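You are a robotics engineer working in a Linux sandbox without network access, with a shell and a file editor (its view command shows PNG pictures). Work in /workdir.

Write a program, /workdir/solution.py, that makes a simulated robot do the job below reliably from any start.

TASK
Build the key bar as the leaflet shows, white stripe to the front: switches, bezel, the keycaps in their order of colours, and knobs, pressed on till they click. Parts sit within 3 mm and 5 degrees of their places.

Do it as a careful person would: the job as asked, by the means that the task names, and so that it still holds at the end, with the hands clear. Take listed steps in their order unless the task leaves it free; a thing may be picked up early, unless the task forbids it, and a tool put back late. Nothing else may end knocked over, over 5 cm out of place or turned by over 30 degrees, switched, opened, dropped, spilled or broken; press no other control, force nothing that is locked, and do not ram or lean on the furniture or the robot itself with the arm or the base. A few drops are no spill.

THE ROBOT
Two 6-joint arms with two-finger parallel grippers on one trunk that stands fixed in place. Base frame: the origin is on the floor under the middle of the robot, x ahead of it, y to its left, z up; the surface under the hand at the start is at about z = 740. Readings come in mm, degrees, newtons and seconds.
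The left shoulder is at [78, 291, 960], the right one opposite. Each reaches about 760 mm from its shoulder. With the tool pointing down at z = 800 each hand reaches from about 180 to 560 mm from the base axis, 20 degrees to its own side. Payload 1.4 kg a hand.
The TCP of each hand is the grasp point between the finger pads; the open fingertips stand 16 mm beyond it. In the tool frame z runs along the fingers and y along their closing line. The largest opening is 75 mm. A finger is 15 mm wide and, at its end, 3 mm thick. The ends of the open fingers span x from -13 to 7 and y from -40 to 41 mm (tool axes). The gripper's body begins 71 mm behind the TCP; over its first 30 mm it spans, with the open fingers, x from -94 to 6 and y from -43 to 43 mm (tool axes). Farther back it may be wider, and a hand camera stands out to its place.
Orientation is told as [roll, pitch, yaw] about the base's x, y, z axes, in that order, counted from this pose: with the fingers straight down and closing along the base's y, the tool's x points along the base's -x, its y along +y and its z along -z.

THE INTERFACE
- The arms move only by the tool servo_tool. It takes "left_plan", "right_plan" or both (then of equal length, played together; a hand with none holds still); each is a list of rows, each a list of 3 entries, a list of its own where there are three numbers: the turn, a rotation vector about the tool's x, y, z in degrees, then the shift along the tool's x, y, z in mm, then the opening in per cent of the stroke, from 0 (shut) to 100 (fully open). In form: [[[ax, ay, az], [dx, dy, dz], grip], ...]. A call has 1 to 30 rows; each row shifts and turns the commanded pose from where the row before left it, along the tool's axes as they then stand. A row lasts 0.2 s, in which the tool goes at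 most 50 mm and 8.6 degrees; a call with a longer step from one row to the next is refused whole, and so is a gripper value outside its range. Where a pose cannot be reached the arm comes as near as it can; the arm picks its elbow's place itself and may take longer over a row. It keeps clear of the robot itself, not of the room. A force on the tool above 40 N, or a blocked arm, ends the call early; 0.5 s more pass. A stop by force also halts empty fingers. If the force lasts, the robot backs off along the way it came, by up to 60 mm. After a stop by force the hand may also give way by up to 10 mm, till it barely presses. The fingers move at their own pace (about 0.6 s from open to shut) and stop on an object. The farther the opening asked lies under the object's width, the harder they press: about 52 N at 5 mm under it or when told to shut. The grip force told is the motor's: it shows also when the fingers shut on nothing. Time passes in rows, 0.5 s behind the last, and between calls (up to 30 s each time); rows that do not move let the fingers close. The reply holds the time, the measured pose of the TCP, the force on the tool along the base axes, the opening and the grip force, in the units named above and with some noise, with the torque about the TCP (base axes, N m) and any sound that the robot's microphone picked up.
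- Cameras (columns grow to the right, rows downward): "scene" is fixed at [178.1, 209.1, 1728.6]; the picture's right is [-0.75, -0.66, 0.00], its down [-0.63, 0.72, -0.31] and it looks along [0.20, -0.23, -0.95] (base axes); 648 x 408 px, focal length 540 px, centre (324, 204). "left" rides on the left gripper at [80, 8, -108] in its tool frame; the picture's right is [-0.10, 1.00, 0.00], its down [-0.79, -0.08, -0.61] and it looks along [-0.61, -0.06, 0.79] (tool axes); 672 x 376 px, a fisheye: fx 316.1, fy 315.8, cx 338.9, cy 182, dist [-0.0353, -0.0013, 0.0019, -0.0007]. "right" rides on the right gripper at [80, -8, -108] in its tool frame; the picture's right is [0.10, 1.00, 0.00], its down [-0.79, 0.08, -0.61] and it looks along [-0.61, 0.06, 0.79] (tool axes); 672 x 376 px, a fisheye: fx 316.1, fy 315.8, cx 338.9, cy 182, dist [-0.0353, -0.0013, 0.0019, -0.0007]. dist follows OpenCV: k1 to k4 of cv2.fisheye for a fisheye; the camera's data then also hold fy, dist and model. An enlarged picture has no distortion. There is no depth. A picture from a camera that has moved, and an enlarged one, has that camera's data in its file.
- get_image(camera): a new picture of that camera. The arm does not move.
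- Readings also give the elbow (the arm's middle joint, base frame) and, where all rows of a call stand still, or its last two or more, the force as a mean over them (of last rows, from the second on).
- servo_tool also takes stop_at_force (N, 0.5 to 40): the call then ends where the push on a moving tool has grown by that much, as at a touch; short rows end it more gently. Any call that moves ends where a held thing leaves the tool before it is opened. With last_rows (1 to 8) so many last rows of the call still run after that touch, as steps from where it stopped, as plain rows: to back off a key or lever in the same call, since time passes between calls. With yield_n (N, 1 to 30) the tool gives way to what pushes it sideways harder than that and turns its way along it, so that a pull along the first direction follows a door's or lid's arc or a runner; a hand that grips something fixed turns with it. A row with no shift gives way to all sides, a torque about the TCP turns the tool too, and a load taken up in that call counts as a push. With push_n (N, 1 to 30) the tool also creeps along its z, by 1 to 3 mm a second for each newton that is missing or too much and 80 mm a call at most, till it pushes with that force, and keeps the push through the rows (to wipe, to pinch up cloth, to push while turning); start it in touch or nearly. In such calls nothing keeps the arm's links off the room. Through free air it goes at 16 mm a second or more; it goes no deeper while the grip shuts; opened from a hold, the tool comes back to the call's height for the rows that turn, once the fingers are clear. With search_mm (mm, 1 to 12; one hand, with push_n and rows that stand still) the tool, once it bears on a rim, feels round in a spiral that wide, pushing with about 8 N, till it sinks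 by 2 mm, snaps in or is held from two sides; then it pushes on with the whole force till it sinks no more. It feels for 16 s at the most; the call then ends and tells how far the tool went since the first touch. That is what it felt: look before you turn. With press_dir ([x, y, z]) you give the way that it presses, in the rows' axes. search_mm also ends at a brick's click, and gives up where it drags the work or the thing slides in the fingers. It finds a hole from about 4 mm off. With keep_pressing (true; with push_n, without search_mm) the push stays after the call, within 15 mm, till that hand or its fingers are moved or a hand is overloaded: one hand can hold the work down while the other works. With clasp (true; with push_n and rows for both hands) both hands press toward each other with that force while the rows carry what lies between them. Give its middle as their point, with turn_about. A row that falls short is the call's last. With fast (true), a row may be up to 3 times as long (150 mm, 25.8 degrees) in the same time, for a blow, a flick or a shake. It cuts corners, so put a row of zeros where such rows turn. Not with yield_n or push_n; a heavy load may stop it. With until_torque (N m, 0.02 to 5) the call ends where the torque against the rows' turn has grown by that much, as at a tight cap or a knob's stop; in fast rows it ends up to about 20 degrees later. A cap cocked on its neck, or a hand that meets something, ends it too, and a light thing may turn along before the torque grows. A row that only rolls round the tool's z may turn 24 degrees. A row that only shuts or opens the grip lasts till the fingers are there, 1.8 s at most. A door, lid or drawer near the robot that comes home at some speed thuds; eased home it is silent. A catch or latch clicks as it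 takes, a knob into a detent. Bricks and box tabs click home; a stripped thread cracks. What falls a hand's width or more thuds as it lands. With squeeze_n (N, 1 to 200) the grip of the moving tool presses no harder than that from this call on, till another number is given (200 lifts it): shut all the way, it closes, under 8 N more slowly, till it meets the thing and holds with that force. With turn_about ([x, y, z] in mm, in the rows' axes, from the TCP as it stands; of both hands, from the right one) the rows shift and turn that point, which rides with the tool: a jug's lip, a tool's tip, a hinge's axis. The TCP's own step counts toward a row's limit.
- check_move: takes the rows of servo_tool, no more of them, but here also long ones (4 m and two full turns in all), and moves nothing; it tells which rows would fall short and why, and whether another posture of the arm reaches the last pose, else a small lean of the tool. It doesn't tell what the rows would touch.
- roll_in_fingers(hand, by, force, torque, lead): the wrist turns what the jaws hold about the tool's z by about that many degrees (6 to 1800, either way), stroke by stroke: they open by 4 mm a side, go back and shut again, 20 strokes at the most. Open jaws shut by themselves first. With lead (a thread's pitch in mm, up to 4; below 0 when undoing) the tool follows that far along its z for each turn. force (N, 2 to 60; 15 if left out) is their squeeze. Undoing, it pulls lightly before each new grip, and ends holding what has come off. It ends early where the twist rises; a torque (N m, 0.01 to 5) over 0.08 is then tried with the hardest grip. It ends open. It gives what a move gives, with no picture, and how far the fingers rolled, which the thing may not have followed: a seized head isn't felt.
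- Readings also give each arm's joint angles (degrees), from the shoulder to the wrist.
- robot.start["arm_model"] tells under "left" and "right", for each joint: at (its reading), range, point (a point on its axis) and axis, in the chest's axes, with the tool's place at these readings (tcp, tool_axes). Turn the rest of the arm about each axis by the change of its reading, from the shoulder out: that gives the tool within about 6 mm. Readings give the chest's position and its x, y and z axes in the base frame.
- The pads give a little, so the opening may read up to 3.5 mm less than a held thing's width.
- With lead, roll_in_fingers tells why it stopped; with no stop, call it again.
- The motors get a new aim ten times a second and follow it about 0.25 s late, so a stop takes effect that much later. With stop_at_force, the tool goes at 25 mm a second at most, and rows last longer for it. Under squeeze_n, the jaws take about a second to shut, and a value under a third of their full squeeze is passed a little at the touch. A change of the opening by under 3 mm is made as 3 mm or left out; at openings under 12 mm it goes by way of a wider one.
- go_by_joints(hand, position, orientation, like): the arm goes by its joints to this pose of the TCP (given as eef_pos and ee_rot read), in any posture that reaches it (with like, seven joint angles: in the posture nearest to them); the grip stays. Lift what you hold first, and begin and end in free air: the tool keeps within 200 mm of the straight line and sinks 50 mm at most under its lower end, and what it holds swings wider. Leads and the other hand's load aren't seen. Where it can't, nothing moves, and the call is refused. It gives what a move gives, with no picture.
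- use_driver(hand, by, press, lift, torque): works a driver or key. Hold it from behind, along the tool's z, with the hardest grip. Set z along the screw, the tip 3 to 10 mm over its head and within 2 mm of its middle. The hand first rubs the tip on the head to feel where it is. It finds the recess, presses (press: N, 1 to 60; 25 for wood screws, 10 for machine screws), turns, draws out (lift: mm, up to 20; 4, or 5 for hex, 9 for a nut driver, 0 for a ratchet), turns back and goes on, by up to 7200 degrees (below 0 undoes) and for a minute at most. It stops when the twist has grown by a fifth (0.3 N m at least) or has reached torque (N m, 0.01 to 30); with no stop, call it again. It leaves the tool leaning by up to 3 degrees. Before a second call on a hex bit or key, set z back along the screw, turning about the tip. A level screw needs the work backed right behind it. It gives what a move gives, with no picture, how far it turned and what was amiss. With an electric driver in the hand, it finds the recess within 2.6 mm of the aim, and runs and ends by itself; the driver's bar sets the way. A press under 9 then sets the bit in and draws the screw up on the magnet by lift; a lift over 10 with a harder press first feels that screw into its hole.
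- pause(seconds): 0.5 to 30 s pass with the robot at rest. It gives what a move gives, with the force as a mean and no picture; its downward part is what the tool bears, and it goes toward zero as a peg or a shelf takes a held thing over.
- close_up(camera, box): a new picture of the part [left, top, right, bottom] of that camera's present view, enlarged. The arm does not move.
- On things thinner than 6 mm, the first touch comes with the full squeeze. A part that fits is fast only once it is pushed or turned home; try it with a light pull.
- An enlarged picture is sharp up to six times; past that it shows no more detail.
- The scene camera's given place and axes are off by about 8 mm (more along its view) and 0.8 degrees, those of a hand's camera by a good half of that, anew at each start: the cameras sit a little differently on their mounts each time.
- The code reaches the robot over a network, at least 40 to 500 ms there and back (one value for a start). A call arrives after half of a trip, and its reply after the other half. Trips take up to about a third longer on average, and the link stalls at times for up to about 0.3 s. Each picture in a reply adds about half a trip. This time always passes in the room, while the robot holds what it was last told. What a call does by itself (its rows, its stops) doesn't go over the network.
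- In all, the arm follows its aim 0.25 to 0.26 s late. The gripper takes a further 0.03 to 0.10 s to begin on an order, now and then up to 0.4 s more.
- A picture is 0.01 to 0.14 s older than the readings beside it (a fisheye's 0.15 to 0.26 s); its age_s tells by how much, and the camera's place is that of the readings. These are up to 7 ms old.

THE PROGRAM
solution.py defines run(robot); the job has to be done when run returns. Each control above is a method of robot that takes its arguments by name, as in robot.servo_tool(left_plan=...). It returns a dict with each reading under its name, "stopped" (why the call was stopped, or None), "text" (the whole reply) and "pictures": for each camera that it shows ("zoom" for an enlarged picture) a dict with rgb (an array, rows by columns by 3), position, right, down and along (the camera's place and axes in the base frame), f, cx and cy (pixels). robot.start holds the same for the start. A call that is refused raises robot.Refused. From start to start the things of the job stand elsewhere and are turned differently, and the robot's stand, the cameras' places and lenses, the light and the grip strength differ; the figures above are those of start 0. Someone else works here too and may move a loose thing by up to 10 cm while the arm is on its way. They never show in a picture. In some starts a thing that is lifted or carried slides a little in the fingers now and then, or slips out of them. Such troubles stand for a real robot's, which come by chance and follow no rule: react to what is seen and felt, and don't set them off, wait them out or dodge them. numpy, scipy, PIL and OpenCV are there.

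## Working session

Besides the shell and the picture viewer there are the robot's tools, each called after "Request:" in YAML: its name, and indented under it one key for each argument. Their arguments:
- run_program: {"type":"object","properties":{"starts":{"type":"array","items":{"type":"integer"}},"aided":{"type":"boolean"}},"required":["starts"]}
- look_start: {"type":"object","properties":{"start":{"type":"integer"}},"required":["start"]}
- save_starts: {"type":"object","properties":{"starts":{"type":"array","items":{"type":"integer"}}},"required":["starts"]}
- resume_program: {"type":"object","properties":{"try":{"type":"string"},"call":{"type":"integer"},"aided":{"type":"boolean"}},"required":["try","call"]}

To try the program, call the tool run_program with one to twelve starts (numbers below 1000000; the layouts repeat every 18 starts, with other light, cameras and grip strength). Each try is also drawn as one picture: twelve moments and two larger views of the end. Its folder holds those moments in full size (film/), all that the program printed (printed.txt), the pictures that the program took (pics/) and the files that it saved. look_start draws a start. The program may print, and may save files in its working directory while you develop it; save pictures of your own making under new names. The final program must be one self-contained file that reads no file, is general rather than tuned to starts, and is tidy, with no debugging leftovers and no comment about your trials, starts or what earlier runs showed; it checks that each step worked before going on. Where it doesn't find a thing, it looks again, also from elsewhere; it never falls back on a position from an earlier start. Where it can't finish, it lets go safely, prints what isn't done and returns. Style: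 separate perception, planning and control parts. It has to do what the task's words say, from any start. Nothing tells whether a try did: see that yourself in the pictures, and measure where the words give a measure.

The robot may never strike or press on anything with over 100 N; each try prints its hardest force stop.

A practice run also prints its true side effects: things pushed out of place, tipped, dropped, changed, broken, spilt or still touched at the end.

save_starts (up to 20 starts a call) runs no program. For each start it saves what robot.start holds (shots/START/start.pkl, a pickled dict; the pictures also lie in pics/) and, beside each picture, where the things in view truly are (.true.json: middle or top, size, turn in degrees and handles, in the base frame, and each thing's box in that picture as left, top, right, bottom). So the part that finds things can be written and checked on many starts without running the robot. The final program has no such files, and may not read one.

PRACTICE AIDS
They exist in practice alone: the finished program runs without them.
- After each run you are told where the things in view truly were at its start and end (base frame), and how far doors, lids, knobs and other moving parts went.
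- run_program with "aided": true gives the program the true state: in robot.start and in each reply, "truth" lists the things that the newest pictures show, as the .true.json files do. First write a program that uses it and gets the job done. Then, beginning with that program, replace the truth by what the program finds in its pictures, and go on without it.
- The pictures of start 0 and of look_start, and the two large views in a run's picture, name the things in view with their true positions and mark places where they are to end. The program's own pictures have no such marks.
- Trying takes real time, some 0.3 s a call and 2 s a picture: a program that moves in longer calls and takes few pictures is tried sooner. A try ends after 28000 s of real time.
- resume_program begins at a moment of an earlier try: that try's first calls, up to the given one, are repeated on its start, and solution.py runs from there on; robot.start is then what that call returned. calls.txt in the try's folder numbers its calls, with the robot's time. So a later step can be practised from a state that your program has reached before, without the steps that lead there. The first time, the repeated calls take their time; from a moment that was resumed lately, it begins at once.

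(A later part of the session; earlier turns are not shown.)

```bash
cd /workdir && wc -l src/* && cat src/a_geometry.py src/b_kit.py
```

```text
   144 src/a_geometry.py
   229 src/b_kit.py
   237 src/c_vision.py
   141 src/d_topview.py
   324 src/e_things.py
   174 src/f_kinematics.py
   281 src/g_planner.py
   206 src/h_hand.py
   453 src/i_job.py
  2189 total
"""Builds the key bar: six switches, the bezel, six keycaps in their order of colours, and two knobs.

Perception finds the parts by their colour and fits their known edges to the hand cameras' pictures.
Planning chooses where the case is to lie, and for each part a hand, a grip and, if need be, a place
to set it down and take it anew. Control lands each part on its seat by sight and presses it home.
"""
from collections import defaultdict
from contextlib import suppress
from dataclasses import dataclass, field, replace

import cv2
import numpy as np
from scipy.optimize import least_squares
from scipy.spatial import ConvexHull
from scipy.spatial.transform import Rotation


class Setback(Exception):
    """A step did not work; it may be tried again."""


class Bump(Setback):
    """The arm was stopped by force."""


class Replan(Setback):
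    """A thing lies otherwise than was planned for, but it is known where."""


# ======================================================================================
# Geometry (mm and degrees; a pose is a 4 x 4 matrix)
# ======================================================================================

UP = np.array([0.0, 0.0, 1.0])
POINTING_DOWN = np.diag([-1.0, 1.0, -1.0, 1.0])


def norm(vector):
    return float(np.linalg.norm(vector))


def unit(vector):
    return np.asarray(vector, float) / max(norm(vector), 1e-12)


def wrapped(angle, period=360.0):
    return (angle + period / 2) % period - period / 2


def bearing(vector):
    return float(np.degrees(np.arctan2(vector[1], vector[0])))


def rotation(vector):
    """The rotation matrix of a rotation vector."""
    return cv2.Rodrigues(np.radians(np.asarray(vector, float)))[0]


def rotation_vector(matrix):
    return Rotation.from_matrix(matrix[..., :3, :3]).as_rotvec(degrees=True)


def from_axes(axes):
    """The rotation matrix nearest to these three axes."""
    return Rotation.from_matrix(np.array(axes, float).T).as_matrix()


def make_pose(position=(0, 0, 0), turned=(0, 0, 0)):
    """A pose from a position and a rotation vector or matrix."""
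    pose = np.eye(4)
    pose[:3, :3] = turned if np.ndim(turned) == 2 else rotation(turned)
    pose[:3, 3] = position
    return pose


def shift(x=0.0, y=0.0, z=0.0):
    return make_pose((x, y, z))


def turn(x=0.0, y=0.0, z=0.0):
    return make_pose(turned=(x, y, z))


def inverse(pose):
    return make_pose(-pose[:3, :3].T @ pose[:3, 3], pose[:3, :3].T)


def carry(pose, points):
    """Points of the pose's own frame, told in the outer frame."""
    return np.asarray(points, float) @ pose[:3, :3].T + pose[:3, 3]


def carry_each(poses, points):
    """The same for an array of poses: one row of points for each."""
    return points @ poses[:, :3, :3].transpose(0, 2, 1) + poses[:, None, :3, 3]


def own_step(first, second):
    """Shift and turn from the first pose to the second, in the first one's axes."""
    step = inverse(first) @ second
    return np.r_[step[:3, 3], rotation_vector(step)]


def outer_step(first, second):
    """Shift and turn from the first pose to the second, in the outer axes."""
    turned = second[..., :3, :3] @ np.swapaxes(first[..., :3, :3], -1, -2)
    return np.concatenate([second[..., :3, 3] - first[..., :3, 3], rotation_vector(turned)], -1)


def moved(pose, step):
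    """The pose after a step in the outer axes."""
    return make_pose(pose[:3, 3] + step[:3], rotation(step[3:]) @ pose[:3, :3])


def heading(pose):
    return bearing(pose[:3, 0])


def tilt_of(pose):
    return float(np.degrees(np.arccos(np.clip(pose[2, 2], -1, 1))))


def levelled(pose):
    return make_pose(pose[:3, 3], (0, 0, heading(pose)))


def rectangle(length, width, z, x=0.0):
    return np.array([(x + a * length / 2, b * width / 2, z) for a, b in ((-1, -1), (1, -1), (1, 1), (-1, 1))])


def circle(radius, z, x=0.0, count=20):
    angles = np.arange(count) * 2 * np.pi / count
    return np.c_[x + radius * np.cos(angles), radius * np.sin(angles), np.full(count, z)]


def rounded_square(width, radius, z):
    angles = np.radians([quarter + angle for quarter in (0, 90, 180, 270) for angle in (0.01, 30, 60, 89.99)])
    arcs = np.c_[np.cos(angles), np.sin(angles)]
    return np.c_[np.sign(arcs) * (width / 2 - radius) + radius * arcs, np.full(len(arcs), z)]


def lattice(*lines):
    """All points whose coordinates come from these lists."""
    return np.stack(np.meshgrid(*lines, indexing="ij"), -1).reshape(-1, len(lines)).astype(float)
# ======================================================================================
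# The kit: the parts' shapes, grips and seats, and the gripper's shape
# ======================================================================================

TABLE, HOLDER = 740.0, 752.6
BAR_LENGTH, BAR_WIDTH, CASE_HEIGHT = 204.0, 48.0, 20.0
PITCH = 19.05
SOCKETS = (np.arange(6) - 2.5) * PITCH
SHAFTS = (-80.0, 80.0)
STRIPE_TO_FRONT = -90.0
ANY_CHANGE = (0, 0, 0)
CAP_CUES = dict(red=(0.1, -1, -0.4), orange=(0, -0.7, -0.7), yellow=(-0.1, 0, -1),
                green=(0.1, 1, -0.3), blue=(0.1, -0.2, 1), white=(-0.35, 0.3, 1))


class Shape:
    """Edges to look for, each with a cue (the change of Lab colour from inside to outside),
    and convex solids that hide what lies behind them."""

    def __init__(self):
        self.lines, self.outlined, self.solids = [], [], []

    def add_line(self, points, cue, closed=True, facing=None):
        """A line of fixed edges; with facing, it shows only from that side."""
        points = np.asarray(points, float)
        starts, ends = (points, np.roll(points, -1, 0)) if closed else (points[:-1], points[1:])
        self.lines.append((starts, ends, unit(cue), facing))
        return self

    def add_body(self, vertices, cue=None, solid=True):
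        """A convex body; with a cue, its outline against the background is looked for."""
        vertices = np.vstack(vertices)
        if cue is not None:
            self.outlined.append((vertices, unit(cue)))
        if solid:
            self.solids.append((vertices, np.unique(ConvexHull(vertices).equations.round(3), axis=0)))
        return self

    def add_shape(self, other, pose):
        axes = pose[:3, :3]
        self.lines += [(carry(pose, starts), carry(pose, ends), cue, None if facing is None else axes @ facing)
                       for starts, ends, cue, facing in other.lines]
        self.outlined += [(carry(pose, vertices), cue) for vertices, cue in other.outlined]
        self.solids += [(carry(pose, vertices), planes @ inverse(pose)) for vertices, planes in other.solids]
        return self

    @property
    def corners(self):
        return np.vstack([vertices for vertices, _ in self.solids])

    @property
    def middle(self):
        return (self.corners.min(0) + self.corners.max(0)) / 2

    def edges_seen_from(self, eye):
        edges = [(starts, ends, cue) for starts, ends, cue, facing in self.lines
                 if facing is None or (eye - starts[0]) @ facing > 0]
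        for vertices, cue in self.outlined:
            along = unit(vertices.mean(0) - eye)
            right = unit(np.cross(along, np.eye(3)[np.argmin(np.abs(along))]))
            local = (vertices - eye) @ np.array([right, np.cross(along, right), along]).T
            flat = (1000 * local[:, :2] / np.maximum(local[:, 2:], 1.0)).astype(np.float32)
            outline = vertices[cv2.convexHull(flat, clockwise=True, returnPoints=False)[:, 0]]
            edges.append((outline, np.roll(outline, -1, 0), cue))
        return (np.vstack([starts for starts, _, _ in edges]), np.vstack([ends for _, ends, _ in edges]),
                np.vstack([np.tile(cue, (len(starts), 1)) for starts, _, cue in edges]))


def case_shape(covered):
    """Origin: the middle of the top; the stripe is on the side at -y. Covered by the bezel, its top does not show."""
    shape = Shape().add_body([rectangle(BAR_LENGTH, BAR_WIDTH, z) for z in (-CASE_HEIGHT, 0)])
    for x in SHAFTS:
        shape.add_body([circle(2.96, 0, x), circle(2.96, 16.2, x), circle(2.16, 17, x)], ANY_CHANGE)
    if not covered:
        shape.add_line(rectangle(BAR_LENGTH, BAR_WIDTH, 0), (0, 0, 1))
        for x in SOCKETS:
            shape.add_line(rectangle(14.33, 14.33, 0, x), (0.7, 0.6, -0.4))
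    return shape


def bezel_shape():
    """Origin: the middle of the underside."""
    faces = (0, 5.3)
    shape = Shape().add_body([rectangle(BAR_LENGTH, BAR_WIDTH, z) for z in faces], (0.3, -1, -0.2), solid=False)
    shape.add_line(rectangle(117.2, 20.5, 5.3), ANY_CHANGE)
    for x in SHAFTS:
        shape.add_line(circle(3.4, 6, x), (0.8, 0.3, 0.4))
    for side in (-1, 1):
        shape.add_body([rectangle(43.4, BAR_WIDTH, z, side * 80.3) for z in faces])
        shape.add_body([rectangle(BAR_LENGTH, 13.75, z) + (0, side * 17.125, 0) for z in faces])
    return shape


def switch_shape(sunk):
    """Origin: under the middle of the flange. Sunk in a tray or socket, its base does not show."""
    housing = ((14.55, 0.86, 1.7), (14.55, 0.86, 5.8), (14.15, 0.66, 6.28), (13.15, 0.26, 6.48))
    base = ((12.6, 0.8, -4.6), (13.8, 0.8, -3.6), (13.8, 0.8, 0.3))
    shape = Shape().add_body([rounded_square(*level) for level in housing], (-0.7, 0.4, 0.5) if sunk else ANY_CHANGE)
    shape.add_body([rectangle(15.55, 15.55, z) for z in (0.3, 1.7)], (1, 0, 0))
    shape.add_line(rectangle(6.45, 6.45, 6.58), (0.7, -0.5, -0.5), facing=UP)
    shape.add_body([rectangle(*arm, z) for arm in ((4, 1.2), (1.2, 4)) for z in (6.48, 10)])
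    return shape if sunk else shape.add_body([rounded_square(*level) for level in base], (1, 0, 0))


def cap_shape(cue):
    """Origin: the middle of the underside."""
    levels = ((18.12, 1.48, 0), (17.92, 1.48, 5.14), (17.15, 1.44, 9.25), (15.7, 1.41, 12.34), (14.16, 1.0, 13.21))
    return Shape().add_body([rounded_square(*level) for level in levels], cue)


def knob_shape():
    """Origin: the middle of the underside."""
    shape = Shape().add_body([circle(10.93, z, count=40) for z in (0, 15.9)], (1, 0, 0.3))
    return shape.add_line(circle(10.4, 16.4, count=40), (-1, 0, 0), facing=UP)


def gripper_shape(width):
    """In the tool's frame, with the fingers that far apart."""
    outline = [(-36.1, 0, -20), (-4, 0, 16), (7, 0, 16), (7, 2.4, 16.25), (7, 3, 15), (7, 7.65, -11), (7, 15.6, -30)]
    waist = [(7, 0, -11), (7, 7.65, -11), (-28, 0, -11), (-28, 7.65, -11)]
    tip = [(-4, 0, 16), (7, 0, 16), (7, 3, 16), (-4, 3, 16)]
    root = [(7, 0, -56), (7, 27, -56), (-85, 0, -45), (-85, 27, -56)]
    shape = Shape().add_body([rectangle(105, 150, z, -45) for z in (-56, -140)])
    for side in (-1, 1):
        edge, lower, upper = ((np.array(points) + (0, width / 2, 0)) * (1, side, 1)
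                              for points in (outline, tip + waist, waist + root))
        shape.add_line(edge[::-side], (1, 0, 0), closed=False).add_body([lower]).add_body([upper])
    return shape


def gripper_points(width):
    """Points on those parts of the fingers, the body and the camera that could touch something first."""
    depths = np.array([16, 12, 8, 3, -3, -11, -20, -30])
    backs, thicknesses = -4 - (16 - depths) * 0.89, np.interp(-depths, (-16, 11, 30), (3, 7.65, 15.6))
    finger = np.vstack([lattice(np.linspace(back, 7, 3), (width / 2, width / 2 + thickness), [depth])
                        for depth, back, thickness in zip(depths, backs, thicknesses)])
    body = lattice((-94, -75, -55), np.linspace(-45, 45, 7), [-65])
    camera = carry(shift(80, 0, -108) @ turn(y=-37.6), lattice((-12, 12), (-22, -8, 8, 22), (-24, 0)))
    return np.vstack([finger, finger * (1, -1, 1), body, camera])


@dataclass
class Hold:
    """A pair of faces to grip: where along x, at which turns about z, how wide, and between which heights.
    A final hold also serves to put the part in its place. The fingers open wider by the play."""
    x: float
    turns: tuple
    width: float
    heights: tuple
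    final: bool = True
    play: float = 13.0
    cost: float = 0.0


@dataclass(eq=False)
class Kind:
    """A kind of part.

    It looks the same after each period of a turn about z, and can also lie tipped by the given angles.
    Over its seat it comes to rest at the height `perch` if it misses, is safely in below `entry`, and waits
    to be pressed home at `proud`.
    """
    name: str
    shape: Shape
    period: float
    holds: list
    tipped: tuple = ()
    perch: float = 0.0
    entry: float = 0.0
    proud: float = 0.0
    sunk: Shape = None

    @property
    def long(self):
        return self.period == 180

    @property
    def round(self):
        return self.period < 90

    @property
    def askew(self):
        """Turns that cover the ways in which it can lie propped on something."""
        if self.long:
            return [turn(x=roll) for roll in (-30, -15, 15, 30)] + [turn(y=pitch) for pitch in (-7, 7)]
        spins = [0] if self.round else (-30, 0, 30)
        return [turn(y=tip) @ turn(z=spin) for tip in range(25, 170, 23) for spin in spins]

    def shape_on(self, support):
        return self.sunk if self.sunk and support > TABLE + 1 else self.shape


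QUARTERS = (0, 90, 180, 270)
CASE = Kind("case", case_shape(False), 180,
            [Hold(x, (0, 180), BAR_WIDTH, (-14, 0), x == 0, cost=abs(x) / 50) for x in (0, -25, 25)]
            + [Hold(x, (90, 270), 6, (3, 16), False, cost=0.5) for x in SHAFTS])
BEZEL = Kind("bezel", bezel_shape(), 180,
             [Hold(0, (0, 180), BAR_WIDTH, (1.5, 6))]
             + [Hold(x, (90, 270), 43.4, (0.8, 6), False, cost=0.5) for x in (-80.3, 80.3)],
             perch=17, entry=15, proud=1.2)
SWITCH = Kind("switch", switch_shape(False), 90, [Hold(0, QUARTERS, 14.55, (2.8, 6.5))], (78, 97, 143),
              perch=5, entry=3.6, proud=1.3, sunk=switch_shape(True))
KNOB = Kind("knob", knob_shape(), 15, [Hold(0, tuple(range(0, 360, 15)), 21.8, (5, 15))], (90, 180),
            perch=10.3, entry=8.5, proud=1.5)
CAPS = {colour: Kind(f"{colour} keycap", cap_shape(cue), 90, [Hold(0, QUARTERS, 18, (2.5, 8))], (95, 180),
                     perch=3.9, entry=3.0, proud=1.3) for colour, cue in CAP_CUES.items()}


@dataclass(eq=False)
class Seat:
    """The place of one part, in the case's frame."""
    kind: Kind
    pose: np.ndarray


# The leaflet's steps; with the stripe to the front, the keycaps run from left to right.
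SEATS = ([Seat(SWITCH, shift(x)) for x in SOCKETS] + [Seat(BEZEL, shift())]
         + [Seat(cap, shift(x, 0, 6.6)) for cap, x in zip(CAPS.values(), SOCKETS)]
         + [Seat(KNOB, shift(x, 0, 6.7)) for x in SHAFTS])


def bar_shape(seats):
    """The case with parts on these seats; a switch under its keycap does not show."""
    shape = case_shape(any(seat.kind is BEZEL for seat in seats))
    capped = [seat.pose[0, 3] for seat in seats if seat.kind in CAPS.values()]
    for seat in seats:
        if not (seat.kind is SWITCH and seat.pose[0, 3] in capped):
            shape.add_shape(seat.kind.sunk or seat.kind.shape, seat.pose)
    return shape
```

```bash
cd /workdir && cat src/c_vision.py src/d_topview.py
```

```text
# ======================================================================================
# Perception: pictures, and fitting a shape's edges to them
# ======================================================================================

class Picture:
    """One picture with its camera; `pose` is the camera's place in the base frame."""

    def __init__(self, data, pose=None):
        self.rgb = data["rgb"]
        self.focal = np.array([data["f"], data.get("fy", data["f"])], float)
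        self.centre = np.array([data["cx"], data["cy"]], float)
        self.distortion = data.get("dist")
        axes = from_axes([data["right"], data["down"], data["along"]])
        self.pose = make_pose(data["position"], axes) if pose is None else pose
        self.size = np.array(self.rgb.shape[1::-1])
        self._colours = {}

    @property
    def eye(self):
        return self.pose[:3, 3]

    def colours(self, blur=0.6):
        """The picture in Lab, smoothed and brought to a standard brightness."""
        blur = round(2 ** (round(2 * np.log2(max(blur, 0.6))) / 2), 2)
        if blur not in self._colours:
            gain = np.clip(190 / np.percentile(self.rgb[::4, ::4].max(2), 85), 0.9, 1.8)
            scaled = np.minimum(self.rgb * np.float32(gain / 255), 1)
            self._colours[blur] = cv2.GaussianBlur(cv2.cvtColor(scaled, cv2.COLOR_RGB2Lab), (0, 0), blur)
        return self._colours[blur]

    def _bend(self, angle):
        k = self.distortion
        return angle * (1 + k[0] * angle ** 2 + k[1] * angle ** 4 + k[2] * angle ** 6 + k[3] * angle ** 8)

    def project(self, points):
        local = (np.asarray(points, float) - self.eye) @ self.pose[:3, :3]
        if self.distortion is None:
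            return local[..., :2] / np.maximum(local[..., 2:], 1.0) * self.focal + self.centre
        radius = np.maximum(np.hypot(local[..., 0], local[..., 1]), 1e-9)
        bent = self._bend(np.minimum(np.arctan2(radius, local[..., 2]), 1.6))
        return local[..., :2] * (bent / radius)[..., None] * self.focal + self.centre

    def scale_at(self, point):
        """Pixels per millimetre at that point."""
        offset = np.asarray(point) - self.eye
        depth = offset @ self.pose[:3, 2] if self.distortion is None else norm(offset)
        return self.focal[0] / max(depth, 30.0)

    def contains(self, pixels, margin=3):
        inside = ((pixels > margin) & (pixels < self.size - margin)).all(-1)
        if self.distortion is not None:
            inside &= np.linalg.norm(pixels - self.centre, axis=-1) < 315 - margin
        return inside


def sample(image, pixels):
    """Bilinear values at a two-dimensional array of pixel positions."""
    grid = (pixels - 0.5).astype(np.float32)
    return cv2.remap(image, grid[..., 0], grid[..., 1], cv2.INTER_LINEAR, borderMode=cv2.BORDER_REPLICATE)


def hidden_by(planes, eye, points, margin):
    """Which points a convex solid, grown by the margin, hides from the eye."""
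    start = planes[:, :3] @ eye + planes[:, 3] - margin
    rate = (points - eye) @ planes[:, :3].T
    cross = -start / np.where(np.abs(rate) < 1e-9, 1e-9, rate)
    enter = np.where(rate < 0, cross, -np.inf).max(1)
    leave = np.where(rate >= 0, cross, np.inf).min(1)
    return (enter < leave) & (enter < 1) & (leave > 0)


def unhidden(picture, points, blockers):
    """Which points (base frame) none of the blockers, pairs of shape and pose, hides."""
    free = np.ones(len(points), bool)
    for shape, pose in blockers:
        back = inverse(pose)
        eye, local = carry(back, picture.eye), carry(back, points)
        for _, planes in shape.solids:
            free &= ~hidden_by(planes, eye, local, 0.4)
    return free


@dataclass
class EdgePoints:
    points: np.ndarray
    tangents: np.ndarray
    cues: np.ndarray

    def __len__(self):
        return len(self.points)

    def in_picture(self, picture, pose):
        """Pixel positions and outward normals."""
        pixels = picture.project(carry(pose, self.points))
        along = picture.project(carry(pose, self.points + 0.01 * self.tangents)) - pixels
        along /= np.linalg.norm(along, axis=1, keepdims=True) + 1e-12
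        return pixels, np.c_[-along[:, 1], along[:, 0]]


def visible_edges(picture, shape, pose, blockers=(), most=700):
    """Evenly spaced points on those edges of the shape that the picture should show."""
    eye = carry(inverse(pose), picture.eye)
    starts, ends, cues = shape.edges_seen_from(eye)
    first, last = picture.project(carry(pose, starts)), picture.project(carry(pose, ends))
    marks = np.r_[0, np.cumsum(np.minimum(np.linalg.norm(last - first, axis=1), 900))]
    spacing = max(1.5, marks[-1] / most)
    spots = np.arange(spacing / 2, marks[-1], spacing)
    index = np.searchsorted(marks, spots) - 1
    spans = (ends - starts)[index]
    points = starts[index] + spans * ((spots - marks[index]) / np.diff(marks)[index])[:, None]
    placed = carry(pose, points)
    keep = picture.contains(picture.project(placed)) & unhidden(picture, placed, blockers)
    for _, planes in shape.solids:
        keep &= ~hidden_by(planes, eye, points, -0.25)
    tangents = spans / np.linalg.norm(spans, axis=1, keepdims=True)
    return EdgePoints(points[keep], tangents[keep], cues[index][keep])


def response(change, cues):
    """How strongly a change of colour agrees with the cue; a cue of zero takes any change."""
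    return np.where(cues.any(-1), (change * cues).sum(-1), 0.7 * np.linalg.norm(change, axis=-1))


def find_edges(picture, pixels, normals, cues, reach):
    """The offset along each normal to the best edge within reach (pixels), and its strength."""
    step = max(0.5, reach / 10)
    image = picture.colours(step)
    offsets = np.arange(-np.ceil(reach / step) - 3, np.ceil(reach / step) + 4) * step
    line = pixels[:, None] + offsets[None, :, None] * normals[:, None]
    aside = np.c_[normals[:, 1], -normals[:, 0]][:, None] * 2 * step
    profile = (sample(image, line - aside) + sample(image, line) + sample(image, line + aside)) / 3
    strength = response(profile[:, 4:] - profile[:, :-4], cues[:, None])
    before, here, after = strength[:, :-2], strength[:, 1:-1], strength[:, 2:]
    offsets = offsets[3:-3]
    merit = np.sqrt(np.maximum(here, 0)) * np.exp(-0.5 * (offsets / reach) ** 2)
    merit *= (here >= before) & (here >= after)
    best = (np.arange(len(pixels)), merit.argmax(1))
    curve = np.minimum(before[best] - 2 * here[best] + after[best], -1e-6)
    fine = np.clip(0.5 * (before[best] - after[best]) / curve, -0.5, 0.5)
    return offsets[best[1]] + fine * step, np.where(merit[best] > 0, here[best], 0)


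@dataclass
class Fit:
    """A fitted pose, the share of the expected edges that were found, their length in mm,
    and the information matrix of a step in the base axes."""
    pose: np.ndarray
    support: float = 0.0
    length: float = 0.0
    information: np.ndarray = None

    @property
    def merit(self):
        """The length found, less a share of the length missed."""
        return self.length * (1.3 - 0.3 / max(self.support, 0.01))


def better(fit, rival, margin):
    """The rival if its merit is higher by that factor, else the fit."""
    return rival if rival.merit > max(fit.merit * margin, fit.merit) else fit


def prior_of(shifts, turns, axes=np.eye(3)):
    """The information matrix of a guess that may be this far off along and about the axes."""
    both = np.kron(np.eye(2), axes[:3, :3])
    return both @ np.diag(1 / np.r_[shifts, turns] ** 2) @ both.T


WEAKEST_EDGE = 1.5


def fit_shape(picture, shape, guess, prior, blockers=(), reach=2.0, start=None):
    """Moves the shape till its edges lie on the picture's, which are first sought within reach (mm)."""
    pose = guess if start is None else start
    scale = picture.scale_at(pose[:3, 3])
    ranges = [max(reach * scale, 3.0)]
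    while ranges[-1] > 3.0:
        ranges.append(max(ranges[-1] * 0.6, 3.0))
    for pixels_off in ranges + [3.0]:
        edges = visible_edges(picture, shape, pose, blockers)
        if len(edges) < 12:
            return Fit(pose)
        pixels, normals = edges.in_picture(picture, pose)
        offsets, strength = find_edges(picture, pixels, normals, edges.cues, pixels_off)
        found = pixels + offsets[:, None] * normals
        trust = np.clip(strength / WEAKEST_EDGE - 1, 0, 1) * 12 / len(edges) / (pixels_off / 10) ** 2
        for width in (0.6, 0.4, 0.25, 0.2):
            points = carry(pose, edges.points)
            errors = ((picture.project(points + 0.01 * np.eye(4, 3)[:, None]) - found) * normals).sum(2)
            error, gradient = errors[3], (errors[:3] - errors[3]).T / 0.01
            slopes = np.c_[gradient, np.radians(np.cross(points - pose[:3, 3], gradient))].T
            weighted = slopes * (trust / (1 + (error / (width * pixels_off)) ** 2))
            information = weighted @ slopes.T + prior
            pose = moved(pose, -np.linalg.solve(information, weighted @ error + prior @ outer_step(guess, pose)))
    agrees = (np.abs(error) < max(1.0, 0.2 * scale)) & (strength > WEAKEST_EDGE)
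    gaps = np.linalg.norm(np.diff(edges.points, axis=0), axis=1)
    return Fit(pose, float(agrees.mean()), float(agrees.sum() * np.median(gaps)), information)


def promising_starts(picture, shape, guesses, blockers, radius, count):
    """The best few pairs of a guess and a level shift of it, and the step between the shifts tried."""
    scale = picture.scale_at(guesses[0][:3, 3])
    step = max(radius / 7, 1.5 / scale)
    line = np.arange(-np.round(radius / step), np.round(radius / step) + 1) * step
    shifts = lattice(line, line, [0])
    image = picture.colours(0.5 * step * scale)
    ranked = []
    for guess in guesses:
        edges = visible_edges(picture, shape, guess, blockers, most=220)
        if len(edges) < 8:
            continue
        across = edges.in_picture(picture, guess)[1] * max(0.7 * step * scale, 1.0)
        pixels = picture.project(carry(guess, edges.points)[None] + shifts[:, None])
        change = sample(image, pixels + across) - sample(image, pixels - across)
        strength = np.maximum(response(change, edges.cues[None]), 0.25 * np.linalg.norm(change, axis=-1))
        scores = (np.tanh(strength / 8) * picture.contains(pixels)).mean(1)
        ranked += [(scores[i], guess, shift(*shifts[i]) @ guess) for i in np.argsort(-scores)[:25]]
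    chosen = []
    for _, guess, start in sorted(ranked, key=lambda entry: -entry[0]):
        steps = [outer_step(start, other) for _, other in chosen]
        if all(norm(apart[:3]) > 2.5 * step or norm(apart[3:]) > 16 for apart in steps):
            chosen.append((guess, start))
        if len(chosen) == count:
            break
    return chosen, step


def search_shape(picture, shape, guesses, prior, blockers=(), radius=8.0, count=3):
    """Fits the shape from the most promising poses round the guesses and keeps the best fit."""
    starts, step = promising_starts(picture, shape, guesses, blockers, radius, count)
    fits = [fit_shape(picture, shape, guess, prior, blockers, max(1.0, 1.5 * step), start) for guess, start in starts]
    return max(fits, key=lambda fit: fit.merit, default=Fit(guesses[0]))


def swivelled(pose, angles):
    """The pose turned about the vertical by each of the angles."""
    return [moved(pose, np.array([0, 0, 0, 0, 0, angle])) for angle in angles]
# ======================================================================================
# Perception: telling things by their colour in a view from above
# ======================================================================================

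CELL = 1.5
GRID = np.dstack(np.meshgrid(np.arange(170, 880, CELL), np.arange(-640, 640, CELL), [TABLE + 6], indexing="ij"))

# Each hue as log(red / green) and log(blue / green), counted from the mat's own.
HUES = dict(mat=(0, 0), red=(0.9, 0.07), orange=(0.47, -0.6), yellow=(0.08, -0.9), green=(-0.66, -0.37),
            blue=(-0.45, 0.66), brown=(0.3, -0.1), pink=(0.3, 0.25), grey=(-0.08, 0.14),
            mint=(-0.45, 0.02), teal=(-0.7, 0.25))


def tints(rgb):
    """log(red / green), log(blue / green) and log brightness."""
    logs = np.log(rgb.astype(np.float32) + 8)
    return np.stack([logs[..., 0] - logs[..., 1], logs[..., 2] - logs[..., 1], logs.mean(-1)], -1)


def mat_tint(values):
    """The usual tint among those values that could be the tan mat's."""
    tan = (np.abs(values[:, 0] - 0.1) < 0.13) & (np.abs(values[:, 1] + 0.2) < 0.14) & (values[:, 2] > 4.3)
    return np.median(values[tan] if tan.sum() > 50 else values, axis=0)


def distances_to(mask):
    return np.minimum(cv2.distanceTransform((~mask).astype(np.uint8), cv2.DIST_L2, 5), 1000) * CELL


def grown(mask, distance):
    return distances_to(mask) <= distance


def smoothed(mask, gaps, specks):
    """The mask with its narrow gaps filled and its thin specks taken away."""
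    return grown(~grown(~grown(mask, gaps / 2), gaps / 2 + specks / 2), specks / 2)


def cells_of(points):
    """The grid's row and column for each point."""
    index = np.round((np.asarray(points)[..., :2] - GRID[0, 0, :2]) / CELL).astype(int)
    return tuple(np.moveaxis(np.clip(index, 0, np.array(GRID.shape[:2]) - 1), -1, 0))


def footprint(*groups):
    """The cells under the convex outline of each group of points."""
    mask = np.zeros(GRID.shape[:2], np.uint8)
    for points in groups:
        cv2.fillConvexPoly(mask, cv2.convexHull(np.stack(cells_of(points)[::-1], -1).astype(np.int32)), 1)
    return mask > 0


def regions(mask, smallest, largest=np.inf):
    """The mask's connected parts of such an area, each as a mask."""
    _, labels, boxes, _ = cv2.connectedComponentsWithStats(mask.astype(np.uint8))
    areas = boxes[1:, 4] * CELL ** 2
    return [labels == 1 + index for index in np.flatnonzero((areas > smallest) & (areas < largest))]


def outward_of(mask):
    """The cells that lie beside the mask's or farther from the robot's midline."""
    mask = cv2.dilate(mask.astype(np.uint8), np.ones((121, 9), np.uint8)) > 0
    right, left = np.split(mask, [cells_of((0, 0))[1]], axis=1)
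    return np.hstack([np.maximum.accumulate(right[:, ::-1], 1)[:, ::-1], np.maximum.accumulate(left, 1)])


@dataclass
class Patch:
    """A patch of colour: the rectangle round it with its -y side to the front, the height of what it
    lies on, and what it could be."""
    pose: np.ndarray
    size: np.ndarray
    support: float
    kinds: list


class TopView:
    """A picture laid flat on the table, with a mask for each hue."""

    def __init__(self, picture, blockers):
        pixels = picture.project(GRID)
        coarse = GRID[::4, ::4]
        free = unhidden(picture, coarse.reshape(-1, 3), blockers).reshape(coarse.shape[:2])
        hidden = np.kron(~free, np.ones((4, 4), bool))[:GRID.shape[0], :GRID.shape[1]]
        slant = np.linalg.norm(GRID - picture.eye, axis=2) / (picture.eye[2] - TABLE)
        self.seen, self.steep = picture.contains(pixels) & (slant < 2.1) & ~grown(hidden, 12), slant < 1.55
        values = tints(sample(picture.rgb, pixels))
        self.tints = values - mat_tint(values[self.seen])
        nearest = np.argmin([np.hypot(*(self.tints[..., :2] - hue).transpose(2, 0, 1)) for hue in HUES.values()], 0)
        self.masks = {name: (nearest == index) & self.seen for index, name in enumerate(HUES)}
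        brightness = self.tints[..., 2]
        self.masks["dark"] = self.mask("grey", "mat") & (brightness < -0.9)
        self.masks["white"] = self.masks["grey"] & (brightness > -0.12)
        self.masks["mat"] &= ~self.masks["dark"]
        self.masks["grey"] &= ~self.mask("dark", "white")
        self.foreign = outward_of(smoothed(smoothed(self.mask("mint", "teal"), 0, 16), 90, 40))
        paper = smoothed(smoothed(self.masks["white"], 6, 18), 80, 64)
        self.paper = footprint(*(GRID[part] for part in regions(paper, 3000)))

    def mask(self, *names):
        return np.any([self.masks[name] for name in names], axis=0)

    def patches(self, mask, smallest, largest, kinds):
        """The mask's patches of such an area, but none on the leaflet or on a neighbouring mat."""
        elsewhere, found = self.foreign | grown(self.paper, 15) | (np.abs(GRID[..., 0] - 520) > 290), []
        for inside in regions(mask, smallest, largest):
            centre, size, angle = cv2.minAreaRect(GRID[inside][:, :2].astype(np.float32))
            along = STRIPE_TO_FRONT + wrapped(angle + 90 * (size[1] > size[0]) - STRIPE_TO_FRONT, 180)
            pose = make_pose((*centre, TABLE + 6), (0, 0, along))
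            pink = max(self.masks["pink"][cells_of(carry(pose, circle(radius, 0)))].mean() for radius in (8, 16))
            if elsewhere[inside].mean() < 0.3:
                found.append(Patch(pose, np.sort(size)[::-1], HOLDER if pink > 0.35 else TABLE, kinds))
        return found

    def candidates(self, covered, thorough):
        """Patches that could be parts; `covered` tells whether the bezel lies on the case."""
        shine = smoothed(smoothed(self.masks["white"], 6, 18), 26, 28) & ~grown(self.paper, 15)
        hues = {CASE: ["brown", "grey", "dark", *CAPS]} if covered else {CASE: ["grey"], BEZEL: ["brown"]}
        found, pale = [], self.mask("white", "dark") | self.masks["grey"] & grown(self.masks["white"], 6)
        for kind, names in hues.items():
            solid = smoothed(smoothed(self.mask(*names) | shine & (kind is CASE), 3, 5), 26, 28)
            found += [patch for patch in self.patches(solid, 6000, 26000, [kind])
                      if 185 < patch.size[0] < 290 and patch.size[1] < 130]
            pale &= thorough | ~grown(solid, 3)
        for colour in set(CAPS) - {"white"}:
            found += self.patches(smoothed(self.masks[colour], 3, 7), 120, 1200, [CAPS[colour]])
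        near_white = grown(smoothed(self.masks["white"], 0, 3), 14) & self.steep
        return found + [patch for patch in self.patches(smoothed(pale, 8, 8), 110, 1500, [SWITCH, KNOB, CAPS["white"]])
                        if patch.size[0] < 60 and (thorough or near_white[cells_of(patch.pose[:3, 3])])]

    def front_edge(self):
        """How clearly the table's bright front edge shows, and how far ahead it lies for each column."""
        light = cv2.GaussianBlur(self.tints[..., 2], (0, 0), 1.0)
        drop = np.where(self.seen & np.roll(self.seen, 5, 0), np.clip(light - np.roll(light, 5, 0), -0.1, 0.2), 0)
        columns = np.flatnonzero(np.abs(GRID[0, :, 1]) < 400)[::3]
        rows = np.flatnonzero((GRID[:, 0, 0] > 200) & (GRID[:, 0, 0] < 460))
        slopes = np.tan(np.radians(np.arange(-6, 6.1, 0.5)))
        lifts = np.round(slopes[:, None] * GRID[0, columns, 1] / CELL).astype(int)
        scores = drop[np.maximum(rows[None, :, None] + lifts[:, None], 0), columns].mean(2)
        slope, row = np.unravel_index(scores.argmax(), scores.shape)
        return float(scores.max()), GRID[rows[row], 0, 0] + slopes[slope] * GRID[0, :, 1]
```

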